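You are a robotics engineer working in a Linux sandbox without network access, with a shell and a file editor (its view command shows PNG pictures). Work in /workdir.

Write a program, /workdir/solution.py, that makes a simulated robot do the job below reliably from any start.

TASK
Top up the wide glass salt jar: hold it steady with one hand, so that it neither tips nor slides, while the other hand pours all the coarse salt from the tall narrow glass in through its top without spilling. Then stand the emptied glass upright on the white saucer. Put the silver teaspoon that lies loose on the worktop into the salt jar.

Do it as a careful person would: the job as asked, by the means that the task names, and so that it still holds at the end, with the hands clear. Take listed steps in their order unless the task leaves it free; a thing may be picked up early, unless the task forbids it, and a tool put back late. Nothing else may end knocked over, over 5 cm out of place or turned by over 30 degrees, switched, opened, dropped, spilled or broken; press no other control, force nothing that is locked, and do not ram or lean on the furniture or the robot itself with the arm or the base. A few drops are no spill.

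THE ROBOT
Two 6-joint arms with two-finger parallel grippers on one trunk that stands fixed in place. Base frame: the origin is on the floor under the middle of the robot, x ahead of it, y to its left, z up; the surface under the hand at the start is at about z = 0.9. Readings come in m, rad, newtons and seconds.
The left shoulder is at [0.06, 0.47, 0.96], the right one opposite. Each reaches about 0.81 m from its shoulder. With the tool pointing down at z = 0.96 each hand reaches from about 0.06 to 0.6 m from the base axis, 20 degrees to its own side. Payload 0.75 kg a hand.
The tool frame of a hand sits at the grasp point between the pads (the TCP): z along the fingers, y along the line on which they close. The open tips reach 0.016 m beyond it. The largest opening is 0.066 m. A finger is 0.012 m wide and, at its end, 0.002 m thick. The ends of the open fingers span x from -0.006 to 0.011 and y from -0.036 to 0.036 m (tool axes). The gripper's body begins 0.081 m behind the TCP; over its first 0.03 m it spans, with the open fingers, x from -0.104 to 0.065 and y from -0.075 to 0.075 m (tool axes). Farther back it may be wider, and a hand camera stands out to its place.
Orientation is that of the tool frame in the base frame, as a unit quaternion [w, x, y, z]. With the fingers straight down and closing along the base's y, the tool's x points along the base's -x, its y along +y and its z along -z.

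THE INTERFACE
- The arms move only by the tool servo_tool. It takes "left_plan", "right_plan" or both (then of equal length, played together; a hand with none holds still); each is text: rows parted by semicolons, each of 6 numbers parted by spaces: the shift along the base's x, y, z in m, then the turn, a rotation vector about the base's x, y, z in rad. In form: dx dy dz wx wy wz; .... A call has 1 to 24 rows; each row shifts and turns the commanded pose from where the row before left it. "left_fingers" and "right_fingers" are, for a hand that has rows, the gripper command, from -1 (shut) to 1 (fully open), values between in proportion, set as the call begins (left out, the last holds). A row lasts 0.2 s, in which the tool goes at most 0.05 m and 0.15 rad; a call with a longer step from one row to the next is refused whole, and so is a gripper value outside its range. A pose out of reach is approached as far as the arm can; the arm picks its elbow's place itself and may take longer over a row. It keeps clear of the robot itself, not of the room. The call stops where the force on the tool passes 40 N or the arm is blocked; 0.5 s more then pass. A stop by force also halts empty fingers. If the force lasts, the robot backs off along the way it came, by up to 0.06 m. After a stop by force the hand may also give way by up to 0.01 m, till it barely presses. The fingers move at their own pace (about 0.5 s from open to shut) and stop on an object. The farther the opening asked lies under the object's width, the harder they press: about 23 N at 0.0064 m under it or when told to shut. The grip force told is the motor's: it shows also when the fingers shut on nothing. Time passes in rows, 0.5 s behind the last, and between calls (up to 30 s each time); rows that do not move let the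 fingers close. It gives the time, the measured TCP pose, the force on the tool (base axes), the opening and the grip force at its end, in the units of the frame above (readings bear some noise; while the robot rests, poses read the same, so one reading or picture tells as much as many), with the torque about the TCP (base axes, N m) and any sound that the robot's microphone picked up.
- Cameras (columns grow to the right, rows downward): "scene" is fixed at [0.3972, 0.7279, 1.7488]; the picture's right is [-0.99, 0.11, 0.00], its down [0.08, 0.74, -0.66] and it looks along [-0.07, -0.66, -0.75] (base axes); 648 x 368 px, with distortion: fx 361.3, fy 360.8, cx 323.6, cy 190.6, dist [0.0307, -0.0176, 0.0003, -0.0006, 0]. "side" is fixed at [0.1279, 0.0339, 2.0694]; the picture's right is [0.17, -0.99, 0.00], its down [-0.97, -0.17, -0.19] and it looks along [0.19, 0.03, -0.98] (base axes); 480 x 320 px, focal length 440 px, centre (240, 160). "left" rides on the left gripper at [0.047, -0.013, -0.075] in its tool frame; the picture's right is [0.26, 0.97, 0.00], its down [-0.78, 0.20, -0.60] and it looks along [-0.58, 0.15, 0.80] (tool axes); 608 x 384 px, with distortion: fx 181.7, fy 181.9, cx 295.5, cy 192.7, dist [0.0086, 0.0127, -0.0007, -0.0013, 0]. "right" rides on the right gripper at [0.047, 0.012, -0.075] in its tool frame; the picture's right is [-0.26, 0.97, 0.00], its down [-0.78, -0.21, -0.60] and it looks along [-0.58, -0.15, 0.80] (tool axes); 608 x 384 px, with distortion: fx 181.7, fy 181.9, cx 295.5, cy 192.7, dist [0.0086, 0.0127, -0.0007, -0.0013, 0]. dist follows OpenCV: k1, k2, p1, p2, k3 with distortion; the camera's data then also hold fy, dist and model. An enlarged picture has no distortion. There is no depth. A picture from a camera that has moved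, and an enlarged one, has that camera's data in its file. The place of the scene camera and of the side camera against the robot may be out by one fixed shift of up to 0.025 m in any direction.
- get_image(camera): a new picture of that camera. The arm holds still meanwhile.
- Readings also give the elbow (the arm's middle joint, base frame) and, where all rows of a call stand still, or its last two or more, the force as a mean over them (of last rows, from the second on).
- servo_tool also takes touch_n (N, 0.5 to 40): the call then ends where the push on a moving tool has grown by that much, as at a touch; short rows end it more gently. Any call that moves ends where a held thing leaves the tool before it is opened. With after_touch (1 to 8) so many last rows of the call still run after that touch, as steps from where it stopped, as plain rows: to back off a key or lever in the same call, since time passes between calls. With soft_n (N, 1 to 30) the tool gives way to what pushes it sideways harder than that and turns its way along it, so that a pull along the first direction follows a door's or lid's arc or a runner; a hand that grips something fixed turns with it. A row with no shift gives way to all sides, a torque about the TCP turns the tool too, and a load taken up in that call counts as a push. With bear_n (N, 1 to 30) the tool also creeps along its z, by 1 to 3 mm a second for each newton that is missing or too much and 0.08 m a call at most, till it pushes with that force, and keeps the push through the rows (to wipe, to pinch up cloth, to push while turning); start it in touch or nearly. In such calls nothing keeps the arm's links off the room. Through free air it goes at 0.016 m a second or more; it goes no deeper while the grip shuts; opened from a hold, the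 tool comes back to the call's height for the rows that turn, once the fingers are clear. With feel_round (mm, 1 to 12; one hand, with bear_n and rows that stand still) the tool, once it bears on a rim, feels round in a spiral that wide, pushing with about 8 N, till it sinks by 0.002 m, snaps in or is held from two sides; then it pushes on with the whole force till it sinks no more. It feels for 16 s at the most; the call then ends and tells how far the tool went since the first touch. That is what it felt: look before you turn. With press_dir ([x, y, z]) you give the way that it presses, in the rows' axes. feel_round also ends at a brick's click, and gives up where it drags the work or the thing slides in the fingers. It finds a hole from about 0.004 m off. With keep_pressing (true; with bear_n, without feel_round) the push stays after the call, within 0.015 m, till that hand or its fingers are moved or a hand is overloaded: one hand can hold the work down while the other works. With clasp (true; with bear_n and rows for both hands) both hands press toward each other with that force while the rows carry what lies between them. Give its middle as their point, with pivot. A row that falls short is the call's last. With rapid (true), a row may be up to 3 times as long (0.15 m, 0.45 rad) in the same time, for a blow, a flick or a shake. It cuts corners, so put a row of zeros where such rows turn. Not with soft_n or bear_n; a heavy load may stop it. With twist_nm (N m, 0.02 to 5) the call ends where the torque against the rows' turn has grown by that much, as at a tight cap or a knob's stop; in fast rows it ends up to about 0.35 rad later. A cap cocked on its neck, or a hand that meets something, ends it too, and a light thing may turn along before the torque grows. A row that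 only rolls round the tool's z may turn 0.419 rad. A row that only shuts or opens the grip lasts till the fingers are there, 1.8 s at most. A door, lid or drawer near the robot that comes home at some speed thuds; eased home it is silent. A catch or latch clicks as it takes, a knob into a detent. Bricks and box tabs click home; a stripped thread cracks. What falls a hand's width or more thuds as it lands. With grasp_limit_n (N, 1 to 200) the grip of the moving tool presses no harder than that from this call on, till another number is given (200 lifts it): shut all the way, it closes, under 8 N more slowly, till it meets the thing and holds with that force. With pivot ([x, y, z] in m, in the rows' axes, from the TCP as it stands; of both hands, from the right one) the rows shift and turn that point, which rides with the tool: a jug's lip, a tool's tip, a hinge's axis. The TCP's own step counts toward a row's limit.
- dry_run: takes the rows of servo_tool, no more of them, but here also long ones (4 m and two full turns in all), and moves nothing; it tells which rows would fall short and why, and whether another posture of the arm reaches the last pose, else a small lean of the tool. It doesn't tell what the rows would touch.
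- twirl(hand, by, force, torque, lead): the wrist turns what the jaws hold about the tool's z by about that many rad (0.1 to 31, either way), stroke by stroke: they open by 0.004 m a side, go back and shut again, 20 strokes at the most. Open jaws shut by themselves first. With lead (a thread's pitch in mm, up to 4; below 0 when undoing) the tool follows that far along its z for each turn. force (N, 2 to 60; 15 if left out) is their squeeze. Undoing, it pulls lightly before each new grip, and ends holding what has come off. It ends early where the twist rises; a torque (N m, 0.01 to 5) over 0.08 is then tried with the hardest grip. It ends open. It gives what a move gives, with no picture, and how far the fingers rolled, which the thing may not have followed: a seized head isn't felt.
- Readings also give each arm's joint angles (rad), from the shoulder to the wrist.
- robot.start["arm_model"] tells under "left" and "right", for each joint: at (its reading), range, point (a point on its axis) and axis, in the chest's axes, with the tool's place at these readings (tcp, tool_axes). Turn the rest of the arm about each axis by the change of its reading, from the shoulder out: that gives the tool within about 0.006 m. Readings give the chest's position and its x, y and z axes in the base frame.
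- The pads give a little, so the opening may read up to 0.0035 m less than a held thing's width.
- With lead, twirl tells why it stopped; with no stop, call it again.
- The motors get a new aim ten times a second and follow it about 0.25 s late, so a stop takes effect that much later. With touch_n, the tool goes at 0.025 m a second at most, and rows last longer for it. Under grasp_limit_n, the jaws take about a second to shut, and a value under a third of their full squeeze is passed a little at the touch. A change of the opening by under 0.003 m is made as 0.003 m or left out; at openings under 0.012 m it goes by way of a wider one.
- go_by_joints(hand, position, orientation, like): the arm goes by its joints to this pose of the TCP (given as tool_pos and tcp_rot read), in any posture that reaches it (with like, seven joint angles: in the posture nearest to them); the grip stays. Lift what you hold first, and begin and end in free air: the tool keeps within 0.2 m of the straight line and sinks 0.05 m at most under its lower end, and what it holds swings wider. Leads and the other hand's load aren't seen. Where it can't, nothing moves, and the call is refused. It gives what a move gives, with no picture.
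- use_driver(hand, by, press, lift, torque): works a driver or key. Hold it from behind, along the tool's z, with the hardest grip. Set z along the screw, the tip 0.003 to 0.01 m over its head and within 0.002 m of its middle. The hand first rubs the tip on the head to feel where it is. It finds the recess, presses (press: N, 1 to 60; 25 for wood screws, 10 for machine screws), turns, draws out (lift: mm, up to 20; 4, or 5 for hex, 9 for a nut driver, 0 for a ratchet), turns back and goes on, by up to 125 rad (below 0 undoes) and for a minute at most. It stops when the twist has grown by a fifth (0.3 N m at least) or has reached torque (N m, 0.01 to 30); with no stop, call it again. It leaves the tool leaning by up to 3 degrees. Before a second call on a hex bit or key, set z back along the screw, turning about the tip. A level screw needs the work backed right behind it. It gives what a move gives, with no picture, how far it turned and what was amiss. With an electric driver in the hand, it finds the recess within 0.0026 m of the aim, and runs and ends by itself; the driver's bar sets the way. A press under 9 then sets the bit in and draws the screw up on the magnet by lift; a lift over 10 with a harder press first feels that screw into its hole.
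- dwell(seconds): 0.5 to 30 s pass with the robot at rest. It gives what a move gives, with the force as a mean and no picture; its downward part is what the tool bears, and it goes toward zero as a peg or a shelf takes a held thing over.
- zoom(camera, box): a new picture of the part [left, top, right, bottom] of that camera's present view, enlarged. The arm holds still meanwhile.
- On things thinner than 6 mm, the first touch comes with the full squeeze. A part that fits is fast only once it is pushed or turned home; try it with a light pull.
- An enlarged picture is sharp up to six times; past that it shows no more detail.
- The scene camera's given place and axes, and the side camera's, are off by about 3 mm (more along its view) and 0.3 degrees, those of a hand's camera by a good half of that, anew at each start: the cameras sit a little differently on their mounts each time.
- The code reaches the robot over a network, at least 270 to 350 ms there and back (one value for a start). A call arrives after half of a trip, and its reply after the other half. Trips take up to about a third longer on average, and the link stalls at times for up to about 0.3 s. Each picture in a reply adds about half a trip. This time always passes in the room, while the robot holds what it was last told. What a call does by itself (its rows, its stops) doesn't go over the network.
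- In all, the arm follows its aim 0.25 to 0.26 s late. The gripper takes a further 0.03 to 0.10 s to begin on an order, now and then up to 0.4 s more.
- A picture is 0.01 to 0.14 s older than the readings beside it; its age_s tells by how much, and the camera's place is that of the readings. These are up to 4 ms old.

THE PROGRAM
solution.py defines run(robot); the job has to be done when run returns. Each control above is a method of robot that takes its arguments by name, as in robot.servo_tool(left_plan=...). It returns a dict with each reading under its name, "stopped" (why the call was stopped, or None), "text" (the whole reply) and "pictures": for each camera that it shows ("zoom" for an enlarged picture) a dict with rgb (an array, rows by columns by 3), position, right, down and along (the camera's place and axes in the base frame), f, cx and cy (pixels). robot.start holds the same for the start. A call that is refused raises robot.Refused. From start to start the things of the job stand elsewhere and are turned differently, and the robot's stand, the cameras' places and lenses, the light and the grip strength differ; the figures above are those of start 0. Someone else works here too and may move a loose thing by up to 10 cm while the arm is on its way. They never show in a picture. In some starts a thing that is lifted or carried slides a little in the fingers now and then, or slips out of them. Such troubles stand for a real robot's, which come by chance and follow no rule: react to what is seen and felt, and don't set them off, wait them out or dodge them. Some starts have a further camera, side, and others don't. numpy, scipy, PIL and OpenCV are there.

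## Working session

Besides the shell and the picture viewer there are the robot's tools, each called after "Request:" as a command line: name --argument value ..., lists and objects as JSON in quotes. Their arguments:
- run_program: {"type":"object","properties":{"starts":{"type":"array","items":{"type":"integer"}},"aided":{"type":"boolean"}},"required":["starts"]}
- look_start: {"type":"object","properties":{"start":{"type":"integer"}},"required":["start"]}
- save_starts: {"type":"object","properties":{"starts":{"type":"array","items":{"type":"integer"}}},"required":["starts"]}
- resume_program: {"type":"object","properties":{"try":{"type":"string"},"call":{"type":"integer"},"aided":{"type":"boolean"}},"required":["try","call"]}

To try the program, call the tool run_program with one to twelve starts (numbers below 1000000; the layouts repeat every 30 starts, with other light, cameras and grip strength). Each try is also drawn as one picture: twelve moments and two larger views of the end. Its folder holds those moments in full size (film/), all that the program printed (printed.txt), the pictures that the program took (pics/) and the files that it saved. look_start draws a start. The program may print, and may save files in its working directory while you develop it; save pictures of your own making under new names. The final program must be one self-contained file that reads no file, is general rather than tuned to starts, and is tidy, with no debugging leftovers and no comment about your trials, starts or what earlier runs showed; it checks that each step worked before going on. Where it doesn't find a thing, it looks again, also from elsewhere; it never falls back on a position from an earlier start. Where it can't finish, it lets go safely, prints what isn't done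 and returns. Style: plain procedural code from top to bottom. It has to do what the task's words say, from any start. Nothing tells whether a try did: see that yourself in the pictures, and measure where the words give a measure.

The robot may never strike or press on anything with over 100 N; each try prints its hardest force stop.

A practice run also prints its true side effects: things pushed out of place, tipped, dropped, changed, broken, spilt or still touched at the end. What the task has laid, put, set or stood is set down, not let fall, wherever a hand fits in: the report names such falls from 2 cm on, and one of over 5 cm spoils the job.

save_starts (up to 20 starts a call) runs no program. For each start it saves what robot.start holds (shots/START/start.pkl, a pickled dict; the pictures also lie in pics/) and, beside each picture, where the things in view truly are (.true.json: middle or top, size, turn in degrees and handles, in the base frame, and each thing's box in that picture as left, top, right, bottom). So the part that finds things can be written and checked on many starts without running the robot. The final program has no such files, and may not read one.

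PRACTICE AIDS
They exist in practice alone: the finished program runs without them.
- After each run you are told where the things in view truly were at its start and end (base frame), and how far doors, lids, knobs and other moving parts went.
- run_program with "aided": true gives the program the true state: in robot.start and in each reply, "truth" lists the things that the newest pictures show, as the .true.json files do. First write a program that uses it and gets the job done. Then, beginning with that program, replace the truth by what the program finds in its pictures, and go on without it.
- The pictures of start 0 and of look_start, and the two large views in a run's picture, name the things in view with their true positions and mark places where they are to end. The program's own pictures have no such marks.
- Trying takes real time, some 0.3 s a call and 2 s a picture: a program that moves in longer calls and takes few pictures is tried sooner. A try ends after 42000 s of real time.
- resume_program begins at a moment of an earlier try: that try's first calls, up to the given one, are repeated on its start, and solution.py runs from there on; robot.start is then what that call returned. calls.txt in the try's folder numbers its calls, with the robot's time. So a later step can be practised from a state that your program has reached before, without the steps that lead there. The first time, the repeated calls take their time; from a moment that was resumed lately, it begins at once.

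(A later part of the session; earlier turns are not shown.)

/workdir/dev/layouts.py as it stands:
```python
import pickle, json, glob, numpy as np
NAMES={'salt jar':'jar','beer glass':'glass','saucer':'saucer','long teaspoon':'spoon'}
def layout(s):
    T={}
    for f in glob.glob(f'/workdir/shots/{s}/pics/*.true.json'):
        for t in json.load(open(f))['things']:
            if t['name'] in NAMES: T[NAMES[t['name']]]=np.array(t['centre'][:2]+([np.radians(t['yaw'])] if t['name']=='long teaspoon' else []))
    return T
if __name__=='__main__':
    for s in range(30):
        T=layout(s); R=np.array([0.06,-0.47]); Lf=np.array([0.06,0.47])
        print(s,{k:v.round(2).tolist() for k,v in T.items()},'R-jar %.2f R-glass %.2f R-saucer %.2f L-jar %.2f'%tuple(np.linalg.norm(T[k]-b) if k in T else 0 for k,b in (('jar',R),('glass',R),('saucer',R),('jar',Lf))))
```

```bash
cd /workdir; cat parts/70_see.py parts/75_survey.py
```

```text
# ---------------------------------------------------------------- finding things by their outlines

# Round things: radius and height of the lower and of the upper edge.
PROFILES = {"jar": (0.0605, 0.002, JAR_RADIUS, 0.118), "glass": (GLASS_FOOT, 0, 0.0305, GLASS_HEIGHT),
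            "saucer": (SAUCER_RADIUS, 0.012, SAUCER_RADIUS, SAUCER_HEIGHT)}
# One side of the spoon, from the handle's end to the bowl's tip: the edge's place, and its slope outward.
SPOON_EDGE = np.array([[-0.0675, 0, 0.003, 180], [-0.064, 0.005, 0.003, 120], [-0.055, 0.0068, 0.003, 90],
                       [-0.04, 0.006, 0.004, 90], [-0.025, 0.005, 0.004, 90], [-0.01, 0.0042, 0.004, 90],
                       [0.005, 0.0035, 0.005, 90], [0.017, 0.0032, 0.006, 90], [0.029, 0.009, 0.008, 135],
                       [0.036, 0.013, 0.008, 110], [0.045, 0.014, 0.008, 88], [0.054, 0.0122, 0.008, 70],
                       [0.062, 0.008, 0.008, 50], [0.0675, 0, 0.008, 0]]) * [1, 1, 1, DEG]


def outline(name, eye, grow):
    """Points in order round a thing's outline, grown by `grow`, as seen from `eye`; all in the thing's frame."""
    if name == "spoon":
        side = SPOON_EDGE[:, :3] + grow * heading_vector(SPOON_EDGE[:, 3])
        side[:, 1] = np.maximum(side[:, 1], 0)
        return np.vstack([side, side[-2:0:-1] * [1, -1, 1]])
    foot, low, rim, high = PROFILES[name]
    edge = np.arccos(np.minimum(rim / np.hypot(eye[..., :1], eye[..., 1:2]), 1))
    arc, wide, up = np.linspace(-1, 1, 11), np.linspace(-1, 1, 17), np.linspace(0, 1, 10)[1:-1]
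    bottom = np.where(eye[..., 2:] > low, edge * arc, np.pi - (np.pi - edge) * arc)
    top = np.where(eye[..., 2:] > high, np.pi + (np.pi - edge) * wide, -edge * wide)
    azimuth = np.concatenate([bottom, edge + 0 * up, top, -edge + 0 * up], -1) + np.arctan2(eye[..., 1:2], eye[..., :1])
    share = np.r_[0 * arc, up, np.ones(17), up[::-1]][:, None]
    return ((foot + grow + share * (rim - foot)) * heading_vector(azimuth)
            + (low + share * (high - low) + (2 * share - 1) * grow / 2) * UP)


def eye_of(camera, poses):
    """The camera's place in the frame of each pose."""
    return np.einsum("...i,...ij->...j", camera[0] - poses[0], poses[1])


def visible_part(world, shot, name):
    """Mask of the pixels of a shot in which no arm, jar or glass can hide the thing named."""
    if "open" not in shot:
        shot["open"] = open_view(world, shot)
    mask, camera = shot["open"].copy(), camera_pose(world, shot)
    for other in {"jar", "glass"} & set(world["things"]) - {name}:
        pose = world["things"][other]
        pixels = to_pixels(shot, camera, carry_points(pose, outline(other, eye_of(camera, pose), 0.002)))
        if pixels.min() > -1e3:
            cv2.fillConvexPoly(mask, np.rint(pixels).astype(np.int32), 0)
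    return mask


def outline_fit(world, shots, name, poses, reach):
    """For each pose, how clearly the shots show the thing lighter than its surroundings: up to 1."""
    total, seen = 0, 0.25
    for shot in shots:
        camera, visible = camera_pose(world, shot), visible_part(world, shot, name)
        blur = 0.45 * reach * shot["focal"][0] / max(np.linalg.norm(poses[0].mean(0) - camera[0]), 0.08)
        light = cv2.GaussianBlur(shot["light"] + 8 * (name == "glass") * shot["green"], (0, 0), max(blur, 0.4))
        inner, outer = (carry_points(poses, outline(name, eye_of(camera, poses), grow)).astype(np.float32)
                        for grow in (-reach, reach))
        rays = outer - camera[0].astype(np.float32)
        behind = camera[0][:2] + rays[..., :2] * (TOP - camera[0][2]) / np.minimum(rays[..., 2:], -1e-3)
        rays /= np.linalg.norm(rays, axis=-1, keepdims=True)
        weight = np.linalg.norm(np.roll(rays, 1, -2) - np.roll(rays, -1, -2), axis=-1)
        before_worktop = (np.abs(behind - [0.48, 0.05]) < [0.26, 0.55]).all(-1)
        weight *= np.where(before_worktop, 1, 0.3) / weight.sum(-1, keepdims=True)
        inner, outer = to_pixels(shot, camera, inner), to_pixels(shot, camera, outer)
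        resolved = np.minimum(np.linalg.norm(outer - inner, axis=-1) * 0.0015 / reach, 1)
        weight *= resolved * sample(visible, inner) * sample(visible, outer)
        total = total + (weight * np.tanh((sample(light, inner) - sample(light, outer)) / 0.5)).sum(-1)
        seen = seen + weight.sum(-1)
    return total / seen


def glass_fit(world, shot, poses, reach):
    """For each pose, how clearly a close shot shows the glass's green outline and its rim: up to 1."""
    camera, reach = camera_pose(world, shot), max(reach, 0.0022)
    eye = eye_of(camera, poses)
    image = cv2.GaussianBlur(np.dstack([shot["light"] / 0.08, shot["green"] / 0.012]), (0, 0),
                             2 * reach * shot["focal"][0])

    def beside(loop, side):
        """Lightness and greenness outside (1), on (0) or inside (-1) a closed line."""
        normal = np.cross(np.roll(loop, 1, -2) - np.roll(loop, -1, -2), loop - eye[..., None, :])
        points = loop + side * reach * normal / (np.linalg.norm(normal, axis=-1, keepdims=True) + 1e-9)
        return sample(image, to_pixels(shot, camera, carry_points(poses, points).astype(np.float32)))

    inside, outside = (beside(outline("glass", eye, -0.0015), side)[..., 1] for side in (-1, 1))
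    weight = np.repeat([1, 0.3, 1], [19, 17, 8]) * (inside != 0) * (outside != 0)
    wall = (weight * np.tanh(inside - outside)).sum(-1) / (0.8 * weight.sum(-1) + 6.5)
    rim = 0.0295 * heading_vector(np.arange(32) * 2 * np.pi / 32) + 0.1235 * UP
    ridge = np.maximum(np.tanh(beside(rim, 0) - np.maximum(beside(rim, -1), beside(rim, 1))), -0.2)
    return 0.55 * wall + ridge.mean(-2) @ [0.2, 0.25]


def rim_fit(world, shot, poses, reach):
    """For each pose, how clearly a close shot shows the jar's rim as a light ring: up to 1."""
    camera, visible = camera_pose(world, shot), visible_part(world, shot, "jar")
    light = cv2.GaussianBlur(shot["light"], (0, 0), 4 * reach * shot["focal"][0])
    circle, middle = heading_vector(np.arange(72) * 5 * DEG), JAR_RADIUS - JAR_WALL / 2
    inside, on, outside = (to_pixels(shot, camera, carry_points(poses, radius * circle + 0.118 * UP))
                           for radius in middle + np.array([-1, 0, 1]) * (JAR_WALL / 2 + max(reach, 0.0015)))
    weight = sample(visible, inside) * sample(visible, outside)
    inside, on, outside = (sample(light, pixels) for pixels in (inside, on, outside))
    ridge = 0.6 * np.tanh((on - outside) / 0.3) + 0.4 * np.tanh((on - inside) / 0.15)
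    return (weight * ridge).sum(-1) / (weight.sum(-1) + 15)


def standing(settings, height=TOP):
    """Poses of things that stand or lie at (x, y, heading)."""
    return settings * [1, 1, 0] + height * UP, about(2, settings[..., 2])


def fallen(settings):
    """Poses of the glass on its side, with its middle at (x, y) and its mouth toward the heading."""
    middle, axes = standing(settings, TOP + 0.028)
    axes = axes @ about(1, 88 * DEG)
    return middle - GLASS_HEIGHT / 2 * axes[..., 2], axes


def has_fallen(world, name):
    return name in world["things"] and world["things"][name][1][2, 2] < 0.5


def heading_of(axes):
    return np.arctan2(axes[1, 0], axes[0, 0])


def refine(score, setting, steps):
    """Climb to the best setting within about three `steps`; return it with its score."""
    grid = combinations(*[step * np.arange(-2, 3) if step else [0] for step in steps])
    for scale in (1, 0.5, 0.25, 0.1):
        settings = setting + scale * grid
        setting = settings[score(settings, max(scale * steps[0], 0.001)).argmax()]
    return setting, score(setting[None], 0.003)[0]


def best_of(score, settings, steps, reach):
    """Refine the best few settings that lie apart; return the winner with its score."""
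    scores, found = score(settings, reach), []
    for _ in range(4):
        best = settings[scores.argmax()]
        found.append(refine(score, best, steps))
        scores[(np.abs(settings - best) <= 6 * np.array(steps)).all(1)] = -1
    return max(found, key=lambda result: result[1])


def shortlist(score, settings, count):
    """So many of the settings that fit best at a rough look."""
    parts = np.array_split(settings, len(settings) // 8000 + 1)
    return settings[np.concatenate([score(part, 0.008) for part in parts]).argsort()[-count:]]


def search(world, shots, name, low, high, posed=standing):
    """The best fitting pose of a thing in a rectangle of the worktop, and its fit."""
    def fit(settings, reach):
        return outline_fit(world, shots, name, posed(settings), reach)

    def lone_fit(settings, reach):
        """A light strip is no spoon if it runs on beyond either end, or has no bare worktop beside it."""
        along = 0.11 * heading_vector(settings[:, 2])
        beyond = np.maximum(fit(settings + along, reach), fit(settings - along, reach))
        beside = sample(world["bare"], to_cells(carry_points(posed(settings), outline(name, None, 0.03)))).mean(-1)
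        return fit(settings, reach) - np.maximum(beyond, 0) - 0.6 * np.maximum(0.85 - beside, 0)

    score = lone_fit if name == "spoon" else fit
    lying = name == "spoon" or posed is fallen
    headings = np.arange(30 if lying else 1) * 12 * DEG
    settings = combinations(*(np.arange(a, b, 0.01) for a, b in zip(low, high)), headings)
    for other in set(TUBES) & set(world["things"]) - {name}:
        if {name, other} != {"glass", "saucer"} and not has_fallen(world, other):
            apart = np.linalg.norm(settings[:, :2] - world["things"][other][0][:2], axis=1)
            settings = settings[apart > TUBES[other][1] + TUBES.get(name, (0, 0))[1] - 0.015]
    settings = shortlist(score, shortlist(fit, settings, 5000), 500)
    finer = combinations([-0.0025, 0.0025], [-0.0025, 0.0025], [-3 * DEG, 3 * DEG] if lying else [0])
    setting, found = best_of(score, (settings[:, None] + finer).reshape(-1, 3), [0.004, 0.004, 0.08 * lying], 0.008)
    return posed(setting), found


# ---------------------------------------------------------------- looking round

# Where the left hand looks at the worktop from (position; heading, pitch, roll); the right one mirrors it.
VIEWPOINTS = (((0.26, 0.08, 1.14), (25, 20, -160)), ((0.28, -0.03, 1.12), (-40, 20, 135)),
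              ((0.29, -0.07, 1.13), (-95, 20, -30)), ((0.27, 0.02, 1.11), (-115, 65, -165)),
              ((0.47, 0.42, 1.12), (-95, 45, -10)))
LOOKOUTS = (((0.25, 0.36, 1.13), (0, 85, 0)), ((0.28, 0.1, 1.13), (-40, 85, 0)), ((0.45, 0.26, 1.13), (-70, 80, 0)),
            ((0.42, 0.5, 1.14), (0, 90, 0)), ((0.48, 0.48, 1.14), (0, 85, 135)), ((0.5, 0.45, 1.14), (-30, 80, -120)))
WATCHING = ((0.42, 0.2, 1.12), (-95, 70, 0))
PARKED = ((0.07, 0.21, 1.07), (-88, 65, 0))
FOUND, SEEN = 0.48, 0.3                     # least fit of an outline: in a search, and where it is expected


def go_to_viewpoint(robot, world, hand, viewpoint):
    mirror = 1 if hand == "left" else -1
    axes = tool_axes(*(np.array(viewpoint[1]) * [mirror, 1, mirror] * DEG))
    return travel(robot, world, hand, (np.array(viewpoint[0]) * [1, mirror, 1], axes))


def snap(robot, world, camera):
    return make_shot(world, camera, robot.get_image(camera=camera)["pictures"][camera])


def zoom_on(robot, world, camera, points):
    """An enlarged shot by a fixed camera that takes in these points; None if they are out of its view."""
    whole = world["overview"][camera]
    pixels = to_pixels(whole, camera_pose(world, whole), np.asarray(points))
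    size = whole["light"].shape[::-1]
    low, high = np.clip(pixels.min(0), 0, size), np.clip(pixels.max(0), 0, size)
    if (high - low).min() >= 12:
        box = [int(value) for value in np.r_[low, high]]
        return make_shot(world, camera, robot.zoom(camera=camera, box=box)["pictures"]["zoom"])


def zoom_all(robot, world, points):
    return [shot for shot in (zoom_on(robot, world, camera, points) for camera in world["overview"]) if shot]


def picture_worktop(robot, world):
    """Shots of the worktop in strips, by each fixed camera."""
    strips = [combinations([0.24, 0.72], [y - 0.18, y + 0.18], [TOP]) for y in (-0.34, 0.02, 0.38)]
    return {camera: [shot for shot in (zoom_on(robot, world, camera, strip) for strip in strips) if shot]
            for camera in world["overview"]}


def tour(robot, world, viewpoints):
    """Shots by one hand after the other; both end parked."""
    shots = []
    for hand in HANDS:
        for viewpoint in viewpoints:
            if go_to_viewpoint(robot, world, hand, viewpoint):
                shots.append(snap(robot, world, hand))
        go_to_viewpoint(robot, world, hand, PARKED)
    return shots


def locate(world, shots, name, low, high):
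    """Search a rectangle of the worktop for a thing, and note its pose if it shows.  A handled glass may lie."""
    ways = (standing, fallen) if name == "glass" and "right" in world["grip"] else (standing,)
    pose, fit = max((search(world, shots, name, low, high, posed) for posed in ways), key=lambda found: found[1])
    if fit > FOUND:
        world["things"][name] = pose


def find_things(world, shots):
    """Search the whole worktop for the loose things; those that don't show are dropped from the list."""
    names = [name for name in ("saucer", "jar", "glass", "spoon") if name in world["loose"]]
    for name in names:
        world["things"].pop(name, None)
    for name in names:
        locate(world, shots, name, (0.22, -0.52), (0.72, 0.54))


def survey(robot, world):
    """Picture the worktop with every camera, calibrate arms and cameras by that, and find the things."""
    shots = tour(robot, world, VIEWPOINTS + LOOKOUTS)
    world["survey"], world["tied"] = picture_worktop(robot, world), []
    calibrate(world, shots + (world["survey"]["scene"] if len(world["survey"]) > 1 else []), (44, 10, 4))
    if any(sum(bool(shot["ties"]) for shot in shots if shot["camera"] == hand) < 3 for hand in HANDS):
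        return False
    shots += sum(world["survey"].values(), [])
    for shot in shots:
        shot["bare"] = bare_worktop(world, shot)
    world["bare"] = (sum(shot["bare"] for shot in shots) >= 3).astype(np.float32)
    find_things(world, shots)
    if not world["loose"] <= set(world["things"]):
        return False
    map_clutter(world, shots)
    return True


def has_moved(before, after):
    return np.linalg.norm((after[0] - before[0])[:2]) > 0.012 or np.trace(after[1].T @ before[1]) < 2.96


def shows(world, shots, name, least=FOUND):
    """Whether shots show a thing in the place where it is taken to be."""
    place, axes = world["things"][name]
    return outline_fit(world, shots, name, (place[None], axes[None]), 0.004)[0] > least


def look_round(robot, world, hands=()):
    """Look whether the loose things are still in their places, and follow those that were moved."""
    corners = np.vstack([thing + combinations([-0.16, 0.16], [-0.16, 0.16], [0, 0.12])
                         for thing, _ in world["things"].values()])
    shots = [snap(robot, world, hand) for hand in hands] + zoom_all(robot, world, corners)
    for name in sorted(world["loose"] & set(world["things"])):
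        if not shows(world, shots, name):
            place, axes = world["things"][name]
            locate(world, shots, name, place[:2] - 0.13, place[:2] + 0.13)
            if name != "spoon" and axes[2, 2] > 0.5 and not has_fallen(world, name):
                world["things"][name] = world["things"][name][0], axes
    return shots


def still_there(robot, world, name):
    """Look round with all cameras; True if they show this thing where it was."""
    before = world["things"][name]
    return shows(world, look_round(robot, world, HANDS), name, SEEN) and not has_moved(before, world["things"][name])


def watch(robot, world, name):
    """Look round with the left hand over the worktop and, unless that shows this thing, with it out of the way."""
    for viewpoint in (WATCHING, PARKED):
        go_to_viewpoint(robot, world, "left", viewpoint)
        if shows(world, look_round(robot, world, ["left"]), name):
            break


def close_look(world, shot, name):
    """Set a thing's pose by a hand's camera alone, which is free of the arm's errors.

    False if it isn't there, or if it is the fallen glass and lies the other way round.
    """
    (place, axes), lies = world["things"][name], has_fallen(world, name)
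    to_middle = GLASS_HEIGHT / 2 * axes[:, 2] * lies

    def poses(settings):
        turn = about(2, settings[..., 2])
        return place + settings * [1, 1, 0] + to_middle - turn @ to_middle, turn @ axes

    def fit(settings, reach):
        if name == "spoon":
            return outline_fit(world, [shot], name, poses(settings), reach)
        return (glass_fit if name == "glass" else rim_fit)(world, shot, poses(settings), reach)

    nearby, turns = np.arange(-6, 7) * 0.002, np.array([-5, 0, 5, 175, 180, 185] if lies else [0]) * DEG
    setting, score = best_of(fit, combinations(nearby, nearby, turns),
                             [0.001, 0.001, 0.03 * (lies or name == "spoon")], 0.004)
    if score > SEEN:
        world["things"][name] = poses(setting)
    return score > SEEN and abs(setting[2]) < np.pi / 2
```

```bash
cd /workdir; cat parts/80_job.py parts/85_spoonjob.py
```

```text
# ---------------------------------------------------------------- taking and leaving things

GRIPPED = {"glass": (0.044, 0.062), "spoon": (0.0005, 0.017), "jar": (0.002, 0.018)}    # the fingers' opening


def holds(world, hand, name):
    return world["holding"][hand] == name and GRIPPED[name][0] < world["opening"][hand] < GRIPPED[name][1]


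def held_pose(world, hand):
    """Pose of the thing that a hand has gripped."""
    position, axes = tool_pose(world, hand)
    return position + axes @ world["grip"][hand][0], axes @ world["grip"][hand][1]


def note_grip(world, hand, pose):
    """Note that the thing in a hand is at this pose."""
    position, axes = tool_pose(world, hand)
    grip = (pose[0] - position) @ axes, axes.T @ pose[1]
    world["grip"][hand] = grip
    world["load"][hand] = glass_balls(grip) if world["holding"][hand] == "glass" else spoon_balls(grip)


def come_to(robot, world, hand, name, pose):
    """Bring a hand to a pose close before a thing; False unless the thing is still there."""
    before = world["things"][name]
    if not travel(robot, world, hand, pose):
        return False
    world["way out"][hand] = pose
    shots = look_round(robot, world, [hand])
    return not has_moved(before, world["things"][name]) and close_look(world, shots[0], name)


def grip_thing(robot, world, hand, name):
    """Shut the fingers on the glass or the spoon, which that brings midway between them."""
    set_fingers(robot, world, hand, 0)
    place, axes = world["things"][name]
    across = np.cross(UP, np.cross(tool_pose(world, hand)[1][:, 1], UP))
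    world["holding"][hand] = name
    note_grip(world, hand, (place + across * (across @ (tool_pose(world, hand)[0] - place)), axes))
    if not holds(world, hand, name):
        return False
    del world["things"][name]
    return True


def let_go(robot, world, hand):
    """Open the fingers and draw the hand straight back."""
    name = world["holding"][hand]
    if name:
        set_fingers(robot, world, hand, {"glass": OPEN, "jar": RIM_OPENING, "spoon": 0.024}[name])
    world["holding"][hand], world["load"][hand] = None, NO_LOAD
    if hand in world["way out"]:
        go_straight(robot, world, hand, world["way out"].pop(hand), 0.3)


# ---------------------------------------------------------------- the glass and the jar

def take_glass(robot, world, plan):
    """Grip the glass from the side."""
    def grasp(distance):
        return backed_off(tool_for(plan["grip"], *world["things"]["glass"]), distance)

    if plan is None:
        return False
    world["things"]["glass"] = world["things"]["glass"][0], plan["axes"]
    set_fingers(robot, world, "right", OPEN)
    if not come_to(robot, world, "right", "glass", grasp(STAND_OFF)):
        return False
    return (go_straight(robot, world, "right", grasp(0.05), within=0.003)
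            and close_look(world, snap(robot, world, "right"), "glass")
            and go_straight(robot, world, "right", grasp(0.025), 0.2, 0.0025)
            and go_straight(robot, world, "right", grasp(0), 0.2, 0.003)
            and close_look(world, snap(robot, world, "right"), "glass")
            and settle(robot, world, "right", grasp(0), 0.003)
            and grip_thing(robot, world, "right", "glass"))


def grip_height(world):
    """How far above its foot the glass is gripped."""
    place, axes = world["grip"]["right"]
    return -place @ axes[:, 2]


def well_gripped(world):
    return holds(world, "right", "glass") and grip_height(world) < 0.095


def see_grip(world, shot):
    """Note how a shot shows the glass in the fingers, where it may have slid along its axis or swung."""
    (place, axes), height = held_pose(world, "right"), grip_height(world)

    def poses(settings):
        swung = axes @ about(1, settings[..., 3]) @ about(0, settings[..., 4])
        pinch = place + (settings[..., :3] * [1, 1, 0] + height * UP) @ axes.T
        return pinch - swung[..., 2] * (height + settings[..., 2:3]), swung

    def fit(settings, reach):
        doubt = np.minimum(np.linalg.norm(settings * [4, 4, 4, 0.2, 0.2], axis=-1), 0.12)
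        return glass_fit(world, shot, poses(settings), reach) - doubt

    settings = combinations(np.arange(-11, 8) * 0.003, [0], np.arange(-0.021, GLASS_HEIGHT + 0.01 - height, 0.003),
                            np.arange(-11, 12) * 4 * DEG, [0])
    setting, score = best_of(fit, settings, [0.001, 0.0005, 0.001, 0.02, 0.012], 0.004)
    if score > SEEN:
        note_grip(world, "right", poses(setting))


def check_grip(robot, world):
    """Look how the glass sits in the fingers; return the shot, or None if the glass is gone."""
    shot = snap(robot, world, "right")
    if holds(world, "right", "glass"):
        see_grip(world, shot)
        return shot


def shows_salt(world, shot):
    """Whether the lower part of the held glass is filled with grains, whose edges run in all directions."""
    section = combinations(np.linspace(-0.02, 0.02, 80), [-0.008], np.linspace(0.013, 0.037, 48))[:, [1, 0, 2]]
    pixels = to_pixels(shot, camera_pose(world, shot), carry_points(held_pose(world, "right"), section))
    across, along = np.gradient(sample(cv2.GaussianBlur(shot["light"], (0, 0), 1), pixels).reshape(80, 48))
    strength, direction = np.tanh(np.hypot(across, along) / 0.015)**2, 2 * np.arctan2(across, along)
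    edges, cosine, sine = (cv2.GaussianBlur(strength * part, (0, 0), 6)
                           for part in (1, np.cos(direction), np.sin(direction)))
    return np.percentile(edges - np.hypot(cosine, sine), 20) > 0.5


def carry_glass(robot, world, foot, heading):
    """Carry the glass till it is upright with its foot at this place; False if it slides or slips out on the way."""
    def postures(settings):
        axes = about(2, settings[..., 3]) @ about(1, settings[..., 4]) @ about(0, settings[..., 5])
        return inverse(arm, *tool_for(world["grip"]["right"], settings[..., :3], axes))

    def goes_along(path):
        length = rows_needed(steps_between(arm, path)).sum()
        return all(follow(robot, world, "right", stretch, 0.5) and check_grip(robot, world)
                   and abs(grip_height(world) - height) < 0.015
                   for stretch in np.array_split(path[1:], min(int(length / 1.5) + 1, len(path) - 1)))

    arm, height = world["arm"]["right"], grip_height(world)
    world["way out"].pop("right", None)
    lacking = TOP + 0.022 - held_pose(world, "right")[0][2]
    if lacking > 0.004:
        lifted = raised(tool_pose(world, "right"), lacking)
        if not (go_straight(robot, world, "right", lifted, within=0.01) and check_grip(robot, world)):
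            return False
    place, axes = held_pose(world, "right")
    start, goal = np.r_[place, Rotation.from_matrix(axes).as_euler("ZYX")], np.r_[foot, heading, 0, 0]
    path = find_route(world, "right", start, goal, postures, np.array([0.08, 0.08, 0.1, 0.3, 0.2, 0]))
    if path is None:
        path = route_to(world, "right", tool_for(world["grip"]["right"], foot, about(2, heading)))
    return path is not None and goes_along(path)


def hold_jar(robot, world):
    """Pinch the jar's rim with the left hand, where that leaves room for the pour."""
    plan = plan_hold(world)
    if plan is None:
        return False
    offset, axes = plan["hold"][0] - world["things"]["jar"][0], plan["hold"][1]

    def hold(share):
        return off_rim((world["things"]["jar"][0] + offset, axes), share)

    set_fingers(robot, world, "left", RIM_OPENING)
    if not (come_to(robot, world, "left", "jar", hold(1))
            and go_straight(robot, world, "left", hold(0.55), 0.25, 0.003)
            and close_look(world, snap(robot, world, "left"), "jar")
            and go_straight(robot, world, "left", hold(0), 0.2, 0.0025)
            and relax(robot, world, "left")):
        return False
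    world["holding"]["left"] = "jar"
    set_fingers(robot, world, "left", 0, force=10)
    return holds(world, "left", "jar") and close_look(world, snap(robot, world, "left"), "jar")


def tip_glass(robot, world):
    """Tip the glass over the jar, aiming anew at each pause, and bring it upright again; True if that emptied it."""
    path, stage, emptied = None, 0, False
    for goal, pace in ((1, 0.5), (3, 0.5), (5, 0.5), (7, 0.15), (8, 0.15), (10, 0.25), (10, 0.25)):
        plan = plan_pour(world, stage)
        if plan is None or not holds(world, "left", "jar"):
            break
        path = plan[1]
        shot = follow(robot, world, "right", path[stage:goal + 1], pace) and check_grip(robot, world)
        if not (shot and well_gripped(world)):
            break
        stage = goal
        emptied = emptied or (stage == len(POUR) - 1 and not shows_salt(world, shot))
    if path is not None and well_gripped(world):
        tilt = np.arccos(held_pose(world, "right")[1][2, 2])
        follow(robot, world, "right", path[:max(1, np.searchsorted(POUR[:, 0], tilt))][::-1], 0.5)
    return emptied


def pour_salt(robot, world):
    """Take the glass, hold the jar, and pour till the glass is empty."""
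    if not (holds(world, "right", "glass") or take_glass(robot, world, plan_grasp(world))):
        return False
    plan = (holds(world, "left", "jar") or hold_jar(robot, world)) and plan_pour(world)
    if not plan:
        return False
    foot = pour_poses(world["things"]["jar"][0], *plan[0][:, None])[0][0]
    if not (carry_glass(robot, world, foot, plan[0][0]) and tip_glass(robot, world)):
        return False
    world["poured"] = True
    let_go(robot, world, "left")
    return True


def bring_glass_over(robot, world, foot):
    """Carry the glass till it hangs over a place to stand; return its heading there, or None."""
    cost, joints = side_approaches(world, world["grip"]["right"], foot)
    best = (cost + 0.3 * posture_distance(joints, true_joints(world, "right"))).argmin()
    if cost[best] < 40 and carry_glass(robot, world, foot + 0.035 * UP, HEADINGS[best]):
        return HEADINGS[best]


def lower_glass(robot, world, foot, heading):
    """Lower the glass, which hangs over this place, till it stands."""
    pose = tool_for(world["grip"]["right"], foot, about(2, heading))
    return (go_straight(robot, world, "right", raised(pose, 0.025), within=0.0025)
            and sink_to_touch(robot, world, "right", pose, 0.01))


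def leave_glass(robot, world, foot, heading):
    """Let go of the standing glass and draw the hand back."""
    world["things"]["glass"] = standing(np.r_[held_pose(world, "right")[0][:2], heading], foot[2])
    world["way out"]["right"] = backed_off(tool_pose(world, "right"), STAND_OFF)
    let_go(robot, world, "right")


def set_glass_down(robot, world):
    """Stand the gripped glass on an open part of the worktop."""
    _, foot = plan_glass_rest(world, world["grip"]["right"], held_pose(world, "right")[0])
    heading = bring_glass_over(robot, world, foot)
    if heading is not None and lower_glass(robot, world, foot, heading):
        leave_glass(robot, world, foot, heading)


def right_glass(robot, world):
    """Pick up the fallen glass, mouth first, and stand it on the worktop."""
    if take_glass(robot, world, plan_righting(world)):
        lifted = tool_for(world["grip"]["right"], *mouth_raised(held_pose(world, "right")))
        if go_straight(robot, world, "right", lifted, 0.25) and check_grip(robot, world):
            set_glass_down(robot, world)


def glass_stands(robot, world):
    """Whether the glass just let go shows upright in its place, from where the hand is or else from higher up."""
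    position, axes = tool_pose(world, "right")
    return close_look(world, snap(robot, world, "right"), "glass") or (
        go_straight(robot, world, "right", (position + 0.06 * UP, axes @ about(1, 20 * DEG)))
        and close_look(world, snap(robot, world, "right"), "glass"))


def stand_glass(robot, world):
    """Stand the emptied glass on the saucer."""
    watch(robot, world, "saucer")
    if not (holds(world, "right", "glass") or take_glass(robot, world, plan_regrasp(world))):
        return False
    well = world["things"]["saucer"][0] + SAUCER_WELL * UP
    heading = bring_glass_over(robot, world, well)
    if heading is None or not (still_there(robot, world, "saucer") and lower_glass(robot, world, well, heading)
                               and still_there(robot, world, "saucer")):
        return False
    leave_glass(robot, world, well, heading)
    if not glass_stands(robot, world) or np.linalg.norm(world["things"]["glass"][0] - well) > 0.02:
        return False
    world["loose"] -= {"glass", "saucer"}
    go_to_viewpoint(robot, world, "right", PARKED)
    return True


# ---------------------------------------------------------------- the spoon

def take_spoon(robot, world):
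    """Pinch the spoon's handle and lift it."""
    grip = plan_spoon(world)
    if grip is None:
        return False

    def grasp(height):
        return raised(tool_for(grip, *world["things"]["spoon"]), height)

    set_fingers(robot, world, "left", SPOON_OPENING)
    if not (come_to(robot, world, "left", "spoon", grasp(0.05))
            and go_straight(robot, world, "left", grasp(0.02), within=0.0025)
            and close_look(world, snap(robot, world, "left"), "spoon")
            and sink_to_touch(robot, world, "left", grasp(0), 0.007)
            and grip_thing(robot, world, "left", "spoon")):
        return False
    return go_straight(robot, world, "left", world["way out"].pop("left"), 0.25) and holds(world, "left", "spoon")


def set_spoon_down(robot, world):
    """Lay the gripped spoon on an open part of the worktop."""
    pose = plan_spoon_rest(world)
    if travel(robot, world, "left", raised(pose, 0.05)) and sink_to_touch(robot, world, "left", pose, 0.012):
        place, axes = held_pose(world, "left")
        world["things"]["spoon"] = standing(np.r_[place[:2], heading_of(axes)])
        world["way out"]["left"] = raised(pose, 0.05)
        let_go(robot, world, "left")


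def lay_spoon_in(robot, world):
    """Take the spoon, anew if the first grip is awkward, and lay it on the salt in the jar."""
    if not (holds(world, "left", "spoon") or take_spoon(robot, world)):
        return False
    cost, over, inside = best_way_in(world, world["grip"]["left"])
    if cost > AWKWARD + 2:
        set_spoon_down(robot, world)
        return False
    if not (travel(robot, world, "left", over) and still_there(robot, world, "jar")
            and settle(robot, world, "left", over, 0.003)):
        return False
    world["way out"]["left"] = over
    if not (go_straight(robot, world, "left", raised(inside, 0.03), 0.3, 0.004)
            and go_straight(robot, world, "left", inside, 0.12) and holds(world, "left", "spoon")):
        return False
    world["things"]["spoon"] = held_pose(world, "left")
    let_go(robot, world, "left")
    return True


def last_seen_in_jar(world):
    things = world["things"]
    return "spoon" in things and np.linalg.norm((things["spoon"][0] - things["jar"][0])[:2]) < JAR_RADIUS - JAR_WALL


def alike(one, other):
    """Whether two shots of the same view differ by no more than their grain."""
    change = np.exp(one["light"]) - np.exp(other["light"])
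    change = np.abs(cv2.GaussianBlur(change, (0, 0), 1.5) - cv2.GaussianBlur(change, (0, 0), 8))
    return np.percentile(change, 99.8) < 7.5 * np.median(change)


def comes_to_rest(robot, world):
    """Watch the jar till the spoon no longer slides or sinks in the salt; False if it keeps moving."""
    corners = world["things"]["jar"][0] + combinations([-0.07, 0.07], [-0.07, 0.07], [0, JAR_HEIGHT])
    shots = zoom_all(robot, world, corners)
    for _ in range(10):
        robot.dwell(seconds=15)
        before, shots = shots, zoom_all(robot, world, corners)
        if all(map(alike, before, shots)):
            return True
    return False


def put_spoon(robot, world):
    """Put the spoon into the jar, and see that it has not landed beside it and that it lies still."""
    if not (last_seen_in_jar(world) or lay_spoon_in(robot, world)):
        return False
    go_to_viewpoint(robot, world, "left", WATCHING)
    look_round(robot, world, ["left"])
    go_to_viewpoint(robot, world, "left", PARKED)
    look_round(robot, world)
    return last_seen_in_jar(world) and comes_to_rest(robot, world)


# ---------------------------------------------------------------- the job

ATTEMPTS = 7


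def draw_back(robot, world):
    """Draw away each hand that holds nothing or is in the jar; True if a thing has slipped out of one."""
    slipped = False
    for hand in HANDS:
        name = world["holding"][hand]
        if name and holds(world, hand, name):
            if name == "spoon" and hand in world["way out"]:
                go_straight(robot, world, hand, world["way out"].pop(hand))
            continue
        if hand in world["way out"]:
            world["missed"][hand].append(true_joints(world, hand))
        if name and name not in world["things"]:
            place, axes = held_pose(world, hand)
            world["things"][name] = standing(np.r_[place[:2], heading_of(axes)])
            world["way out"].setdefault(hand, backed_off(tool_pose(world, hand), STAND_OFF))
            slipped = True
        let_go(robot, world, hand)
    return slipped


def empty_hands(robot, world):
    """Set the glass or the spoon down on the worktop, and let go of the jar."""
    if holds(world, "right", "glass"):
        set_glass_down(robot, world)
    if holds(world, "left", "spoon"):
        set_spoon_down(robot, world)
    if world["holding"]["left"] == "jar":
        let_go(robot, world, "left")
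        go_to_viewpoint(robot, world, "left", PARKED)
    draw_back(robot, world)


def recover(robot, world, thorough):
    """After a step went wrong: draw back, look again, and stand up the glass if it has fallen.

    If `thorough`, or if a thing has slipped out, the whole worktop is searched with empty hands.
    """
    thorough = draw_back(robot, world) or thorough
    if thorough or not (well_gripped(world) or holds(world, "left", "spoon")):
        empty_hands(robot, world)
    if thorough and not any(world["holding"].values()):
        shots = tour(robot, world, LOOKOUTS)
        find_things(world, shots + sum(picture_worktop(robot, world).values(), []))
    elif world["things"]:
        look_round(robot, world, HANDS)
    if has_fallen(world, "glass"):
        right_glass(robot, world)


def new_world(start):
    world = {"arm": {hand: read_arm(start, hand) for hand in HANDS}, "joints": {}, "opening": {}, "push": {},
             "sag": dict.fromkeys(HANDS, np.zeros(6)), "calibration": np.zeros(len(CALIBRATION_SPREAD)), "survey": {},
             "things": {}, "loose": {"jar", "glass", "saucer", "spoon"}, "clutter": clutter_distances(True),
             "holding": dict.fromkeys(HANDS), "load": dict.fromkeys(HANDS, NO_LOAD),
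             "missed": {hand: [] for hand in HANDS}, "poured": False, "stop": "", "grip": {}, "way out": {}}
    take_readings(world, start)
    world["aim"] = dict(world["joints"])
    world["overview"] = {camera: make_shot(world, camera, picture)
                         for camera, picture in start["pictures"].items() if camera not in HANDS}
    return world


def carry_out(robot, world, step, needs):
    """Try a step till it has worked; False if it doesn't."""
    for attempt in range(ATTEMPTS):
        try:
            if attempt and step is not survey:
                recover(robot, world, thorough=attempt % 3 == 0)
            at_hand = set(world["things"]) | set(world["holding"].values())
            if set(needs) <= at_hand and not has_fallen(world, "glass") and step(robot, world):
                return True
        except robot.Refused as refusal:
            print("A call was refused:", refusal)
    return False


def run(robot):
    world = new_world(robot.start)
    steps = [(survey, (), "find the jar, the glass, the saucer and the teaspoon"),
             (pour_salt, ("glass", "jar", "saucer"), "pour the salt into the jar"),
             (stand_glass, ("glass", "saucer"), "stand the glass on the saucer"),
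             (put_spoon, ("spoon", "jar"), "put the teaspoon into the jar")]
    while steps and carry_out(robot, world, *steps[0][:2]):
        steps.pop(0)
    if steps:
        draw_back(robot, world)
        empty_hands(robot, world)
        for hand in HANDS:
            if not world["holding"][hand]:
                go_to_viewpoint(robot, world, hand, PARKED)
        print("Not done:", "; ".join(step[2] for step in steps))
    else:
        print("Done: the salt is in the jar, the glass on the saucer and the teaspoon in the jar.")
```

```bash
cd /workdir; cat dev/endv.py; cat dev/fake.py; ls runs | tail -30; cat dev/wrap.py
```

```text
# per run: last pour shot, glass on saucer (right cam), jar with spoon (last left shot + last zooms); from pics/ only
import sys,glob,json,cv2,numpy as np,re
sys.path.insert(0,'/workdir')
def im(f,g=0.85): return (255*(cv2.imread(f)/255.)**g).astype(np.uint8)
rows=[]
for run in sys.argv[1:]:
    P=sorted(glob.glob('/workdir/runs/%s/pics/*.png'%run),key=lambda f:int(f.split('/')[-1].split('_')[0]))
    R=[f for f in P if f.endswith('right.png')]; Lf=[f for f in P if f.endswith('left.png')]; Z=[f for f in P if f.endswith('zoom.png')]
    H=250
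    C=open('/workdir/runs/%s/calls.txt'%run).read().splitlines()
    n=int(R[-2].split('/')[-1].split('_')[0])
    for f in R[::-1]:
        j=json.load(open(f[:-4]+'.json'))
        if j['position'][0]>0.17: n=int(f.split('/')[-1].split('_')[0])+1; break
    def fit(a): return cv2.resize(a,(int(a.shape[1]*H/a.shape[0]),H),interpolation=cv2.INTER_AREA)
    row=np.hstack([fit(im([f for f in R if int(f.split('/')[-1].split('_')[0])<n][-1])[20:,150:520]),fit(im(Lf[-1])[:330,100:520]),fit(im(Z[-2])),fit(im(Z[-1]))])
    row=np.pad(row,((0,4),(0,max(0,1500-row.shape[1])),(0,0)))[:,:1500].copy()
    cv2.putText(row,run.split('start')[1],(4,22),0,0.8,(0,255,255),2); rows.append(row)
cv2.imwrite('/workdir/v/m2.png',np.vstack(rows))
# offline kinematic stand-in: runs the job's flow with true places, no pictures
import off
from off import *
from layouts import layout
import json
st=pickle.load(open('/workdir/shots/0/start.pkl','rb'))
CL=np.load('/workdir/dev/clutter_1.npy')
def stand(s):
    for f in glob.glob(f'/workdir/shots/{s}/pics/*.true.json'):
        for t in json.load(open(f))['things']:
            if t['name']=='washer programme dial': return np.rint((np.array(t['centre'][:2])-[0.192,0.641])*100).astype(int)
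class Robot:
    class Refused(Exception): pass
LOGS=[]
def aim_along(robot,world,hand,aims):
    aims=np.array(aims); world['aim'][hand]=aims[-1]; world['joints'][hand]=world['target']
    return True
def lead_through(robot,world,hand,path,pace,boldness):
    dense=np.concatenate([a+np.linspace(0,1,5)[1:,None]*(b-a) for a,b in zip(path,path[1:])])
    length=np.maximum(rows_needed(steps_between(world["arm"][hand],path)),np.abs(np.diff(path,axis=0)).max(1)/0.2).sum()
    w=without(world,'glass') if hand=='right' and 'glass' in world['loose'] else world
    gap=clearance(w,hand,dense,world['opening'][hand],world['load'][hand],touching=['worktop']+(['jar'] if hand=='left' and not world['holding']['left']=='spoon' else [])+(['saucer'] if hand=='right' else [])).min()
    m=world['stat']; m['rows']+=length/pace+5; m['gap']=min(m['gap'],(gap,world['phase'])); m['theta '+hand]=min(m.get('theta '+hand,9),dense[:,2].min()-0.196)
    if hand=='right' and world['holding']['right'] and world['phase']=='carry_glass':
        ax=forward(world['arm'][hand],dense)[3]@world['grip']['right'][1]; m['tilt']=max(m['tilt'],np.arccos(ax[:,2,2].min())/DEG)
    world['joints'][hand]=path[-1]; world['aim'][hand]=path[-1]; return True
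def set_fingers(robot,world,hand,opening,force=200):
    world['opening'][hand]=opening if opening else (0.054 if hand=='right' else 0.01); return world['opening'][hand]
def sink_to_touch(robot,world,hand,pose,gap):
    return off.go_straight(robot,world,hand,pose)
for n,f in dict(lead_through=lead_through,set_fingers=set_fingers,sink_to_touch=sink_to_touch,relax=lambda *a:True,snap=lambda *a:{'x':1},look_round=lambda *a:[None],
    close_look=lambda *a:True,check_grip=lambda *a:{'x':1},shows=lambda *a:True,shows_salt=lambda *a:False,picture_worktop=lambda *a:{},find_things=lambda *a:None).items(): setattr(off,n,f)
def traced(name,show=None):
    f=getattr(off,name)
    def g(*a,**k):
        w=[x for x in a if isinstance(x,dict) and 'arm' in x][0]; old=w['phase']
        if name in('carry_glass','tip_glass','hold_jar','take_glass','take_spoon','lower_glass','lay_spoon_in'): w['phase']=name
        r=f(*a,**k); w['phase']=old
        if r is None or r is False: LOGS.append(name+'!')
        elif show and show(a,r): LOGS.append(show(a,r))
        return r
    setattr(off,name,g)
for n in ('carry_glass','tip_glass','hold_jar','take_glass','take_spoon','lower_glass','travel','lay_spoon_in','follow','set_spoon_down'): traced(n)
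traced('plan_grasp',lambda a,r:'g%.0f h%.0f p%.0f'%(r['cost'],heading_of(r['axes'])/DEG,np.arcsin(-r['grip'][1][2,2])/DEG))
traced('plan_pour',lambda a,r:len(a)==1 and 'way%s'%np.rint(r[0]/[DEG,1,DEG,0.001]).astype(int).tolist())
traced('plan_spoon',lambda a,r:'sp a%.0f p%.0f in%.0f'%(-1e3*r[0]@r[1][:,0],np.arctan2(-r[1][2,2],r[1][2,0])/DEG,best_way_in(a[0],r)[0]))
def mkworld(s,T=None):
    w=new_world(st); T=T or layout(s)
    w['things']={k:standing(np.r_[v[:2],v[2] if len(v)>2 else 0]) for k,v in T.items()}
    w['clutter']=clutter_distances(ndimage.shift(CL,np.r_[stand(s),0],order=0,mode='nearest'))
    w['stat']={'rows':0,'gap':(1,''),'tilt':0}; w['phase']=''
    for h in HANDS: w['joints'][h]=inverse(w['arm'][h],np.array(PARKED[0])*[1,1 if h=='left' else -1,1],tool_axes(*(np.array(PARKED[1])*[1 if h=='left' else -1,1,1]*DEG)))
    return w
def job(w,steps=None):
    LOGS.clear(); ok=True
    for step,needs in steps or ((off.pour_salt,()),(off.stand_glass,()),(off.put_spoon,())):
        if not off.carry_out(Robot,w,step,needs): ok=False; break
    m=w['stat']
    return ok,'%s rows %d gap %.0f %s tilt %.0f thL %.2f thR %.2f | %s'%('OK ' if ok else 'BAD',m['rows'],m['gap'][0]*1e3,m['gap'][1][:9],m['tilt'],m.get('theta left',9),m.get('theta right',9),' '.join(LOGS)[:200])
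if __name__=='__main__':
    for s in map(int,sys.argv[1:]):
        t=time.time(); print(s,job(mkworld(s))[1],'%.0fs'%(time.time()-t),flush=True)
032_start90
032_start98
033_start102
033_start115
033_start120
033_start128
033_start132
033_start98
034_start125
034_start127
034_start129
034_start130
034_start131
034_start134
034_start135
034_start136
034_start138
034_start140
034_start142
034_start143
035_start136
036_start136
037_start136
037_start144
037_start148
037_start152
037_start154
037_start161
037_start169
037_start177


# ================= dev wrapper
import pickle, time, traceback
LOG = []
WORLD = []
NO_SIDE = False
_new_world = new_world
def new_world(start):
    if NO_SIDE: start = {**start, 'pictures': {k: v for k, v in start['pictures'].items() if k != 'side'}}
    w = _new_world(start); WORLD.append(w); return w
def _snapshot():
    if not WORLD: return {}
    w = WORLD[0]
    return {k: (dict(w[k]) if isinstance(w[k], dict) else w[k]) for k in ('calibration', 'aim', 'things', 'sag', 'load', 'grip', 'holding') if k in w}
def mark(*a):
    LOG.append(('mark', {'text': ' '.join(str(x) for x in a)}, {}, _snapshot()))
class Proxy:
    def __init__(self, robot):
        self.robot = robot; self.start = robot.start; self.Refused = robot.Refused
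        LOG.append(('start', {}, robot.start, {}))
    def __getattr__(self, name):
        def call(**k):
            r = getattr(self.robot, name)(**k)
            LOG.append((name, k, r, _snapshot()))
            if r.get('stopped') or 'out of reach' in r.get('text', ''): print('  [%d] STOP %s %s' % (len(LOG) - 1, r.get('stopped'), r['text'][:100].replace('\n', ' ')))
            return r
        return call
def _traced(name, show=lambda a, r: r, loud=lambda r: False):
    f = globals()[name]
    def g(*a, **k):
        r = f(*a, **k)
        if name != 'follow' or not r: mark(name, *[x for x in a if isinstance(x, str)], '->', show(a, r))
        if loud(r): print('  [%d] %s' % (len(LOG) - 1, LOG[-1][1]['text']))
        return r
    globals()[name] = g
for _n in ('take_glass', 'hold_jar', 'come_to', 'carry_glass', 'lower_glass', 'take_spoon', 'sink_to_touch', 'travel', 'close_look', 'tip_glass', 'grip_thing', 'survey', 'pour_salt', 'stand_glass', 'put_spoon', 'still_there', 'follow'):
    _traced(_n, loud=lambda r: not r)
for _n in ('set_fingers', 'shows_salt', 'recover', 'set_spoon_down', 'set_glass_down', 'right_glass'):
    _traced(_n)
_traced('search', lambda a, r: '%s %s %.2f' % (np.round(r[0][0], 4), np.round(r[0][1][:, 2], 2), r[1]))
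_traced('best_of', lambda a, r: '%s %.2f' % (np.round(r[0] * 1000).astype(int), r[1]))
_traced('plan_grasp', lambda a, r: r and '%.1f h%.0f pitch %.0f' % (r['cost'], heading_of(r['axes']) / DEG, np.arcsin(-r['grip'][1][2, 2]) / DEG), lambda r: r is None)
_traced('plan_hold', lambda a, r: r and '%.1f' % r['cost'], lambda r: r is None)
_traced('plan_pour', lambda a, r: r and str(np.round(r[0] / [DEG, 1, DEG, 0.001])), lambda r: r is None)
_traced('plan_spoon', lambda a, r: r is not None, lambda r: r is None)
_run = run
def run(robot):
    try:
        _run(Proxy(robot))
    except Exception:
        traceback.print_exc()
    mark('end')
    pickle.dump(LOG, open('log.pkl', 'wb'))
_traced('plan_righting', lambda a, r: r and '%.1f' % r['cost'], lambda r: True)
def _alike_show(a, r):
    change = np.exp(a[0]["light"]) - np.exp(a[1]["light"])
    change = np.abs(cv2.GaussianBlur(change, (0, 0), 1.5) - cv2.GaussianBlur(change, (0, 0), 8))
    return '%s %.1f (%.2f)' % (a[0]['camera'], np.percentile(change, 99.8) / np.median(change), np.median(change))
_traced('alike', _alike_show, lambda r: True)
```

```bash
cd /workdir; python3 dev/endv.py 037_start136 037_start144 037_start148 037_start152 037_start154 037_start161; for r in runs/037_*; do echo $r; grep -h alike $r/printed.txt | head -6; done
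```

```text
runs/037_start136
  [331] alike -> scene 4.6 (0.55)
  [332] alike -> side 4.7 (0.30)
runs/037_start144
  [336] alike -> scene 4.6 (0.27)
  [337] alike -> side 4.6 (0.47)
runs/037_start148
  [327] alike -> scene 4.5 (0.76)
  [328] alike -> side 4.8 (0.43)
runs/037_start152
  [341] alike -> scene 4.7 (0.43)
  [342] alike -> side 4.6 (0.70)
runs/037_start154
  [484] alike -> scene 4.6 (0.53)
  [485] alike -> side 4.9 (0.33)
runs/037_start161
  [326] alike -> scene 4.6 (0.40)
  [327] alike -> side 4.6 (0.78)
runs/037_start169
  [338] alike -> scene 4.6 (0.51)
  [339] alike -> side 4.7 (0.36)
runs/037_start177
  [338] alike -> scene 5.0 (0.74)
  [339] alike -> side 5.4 (0.19)
```

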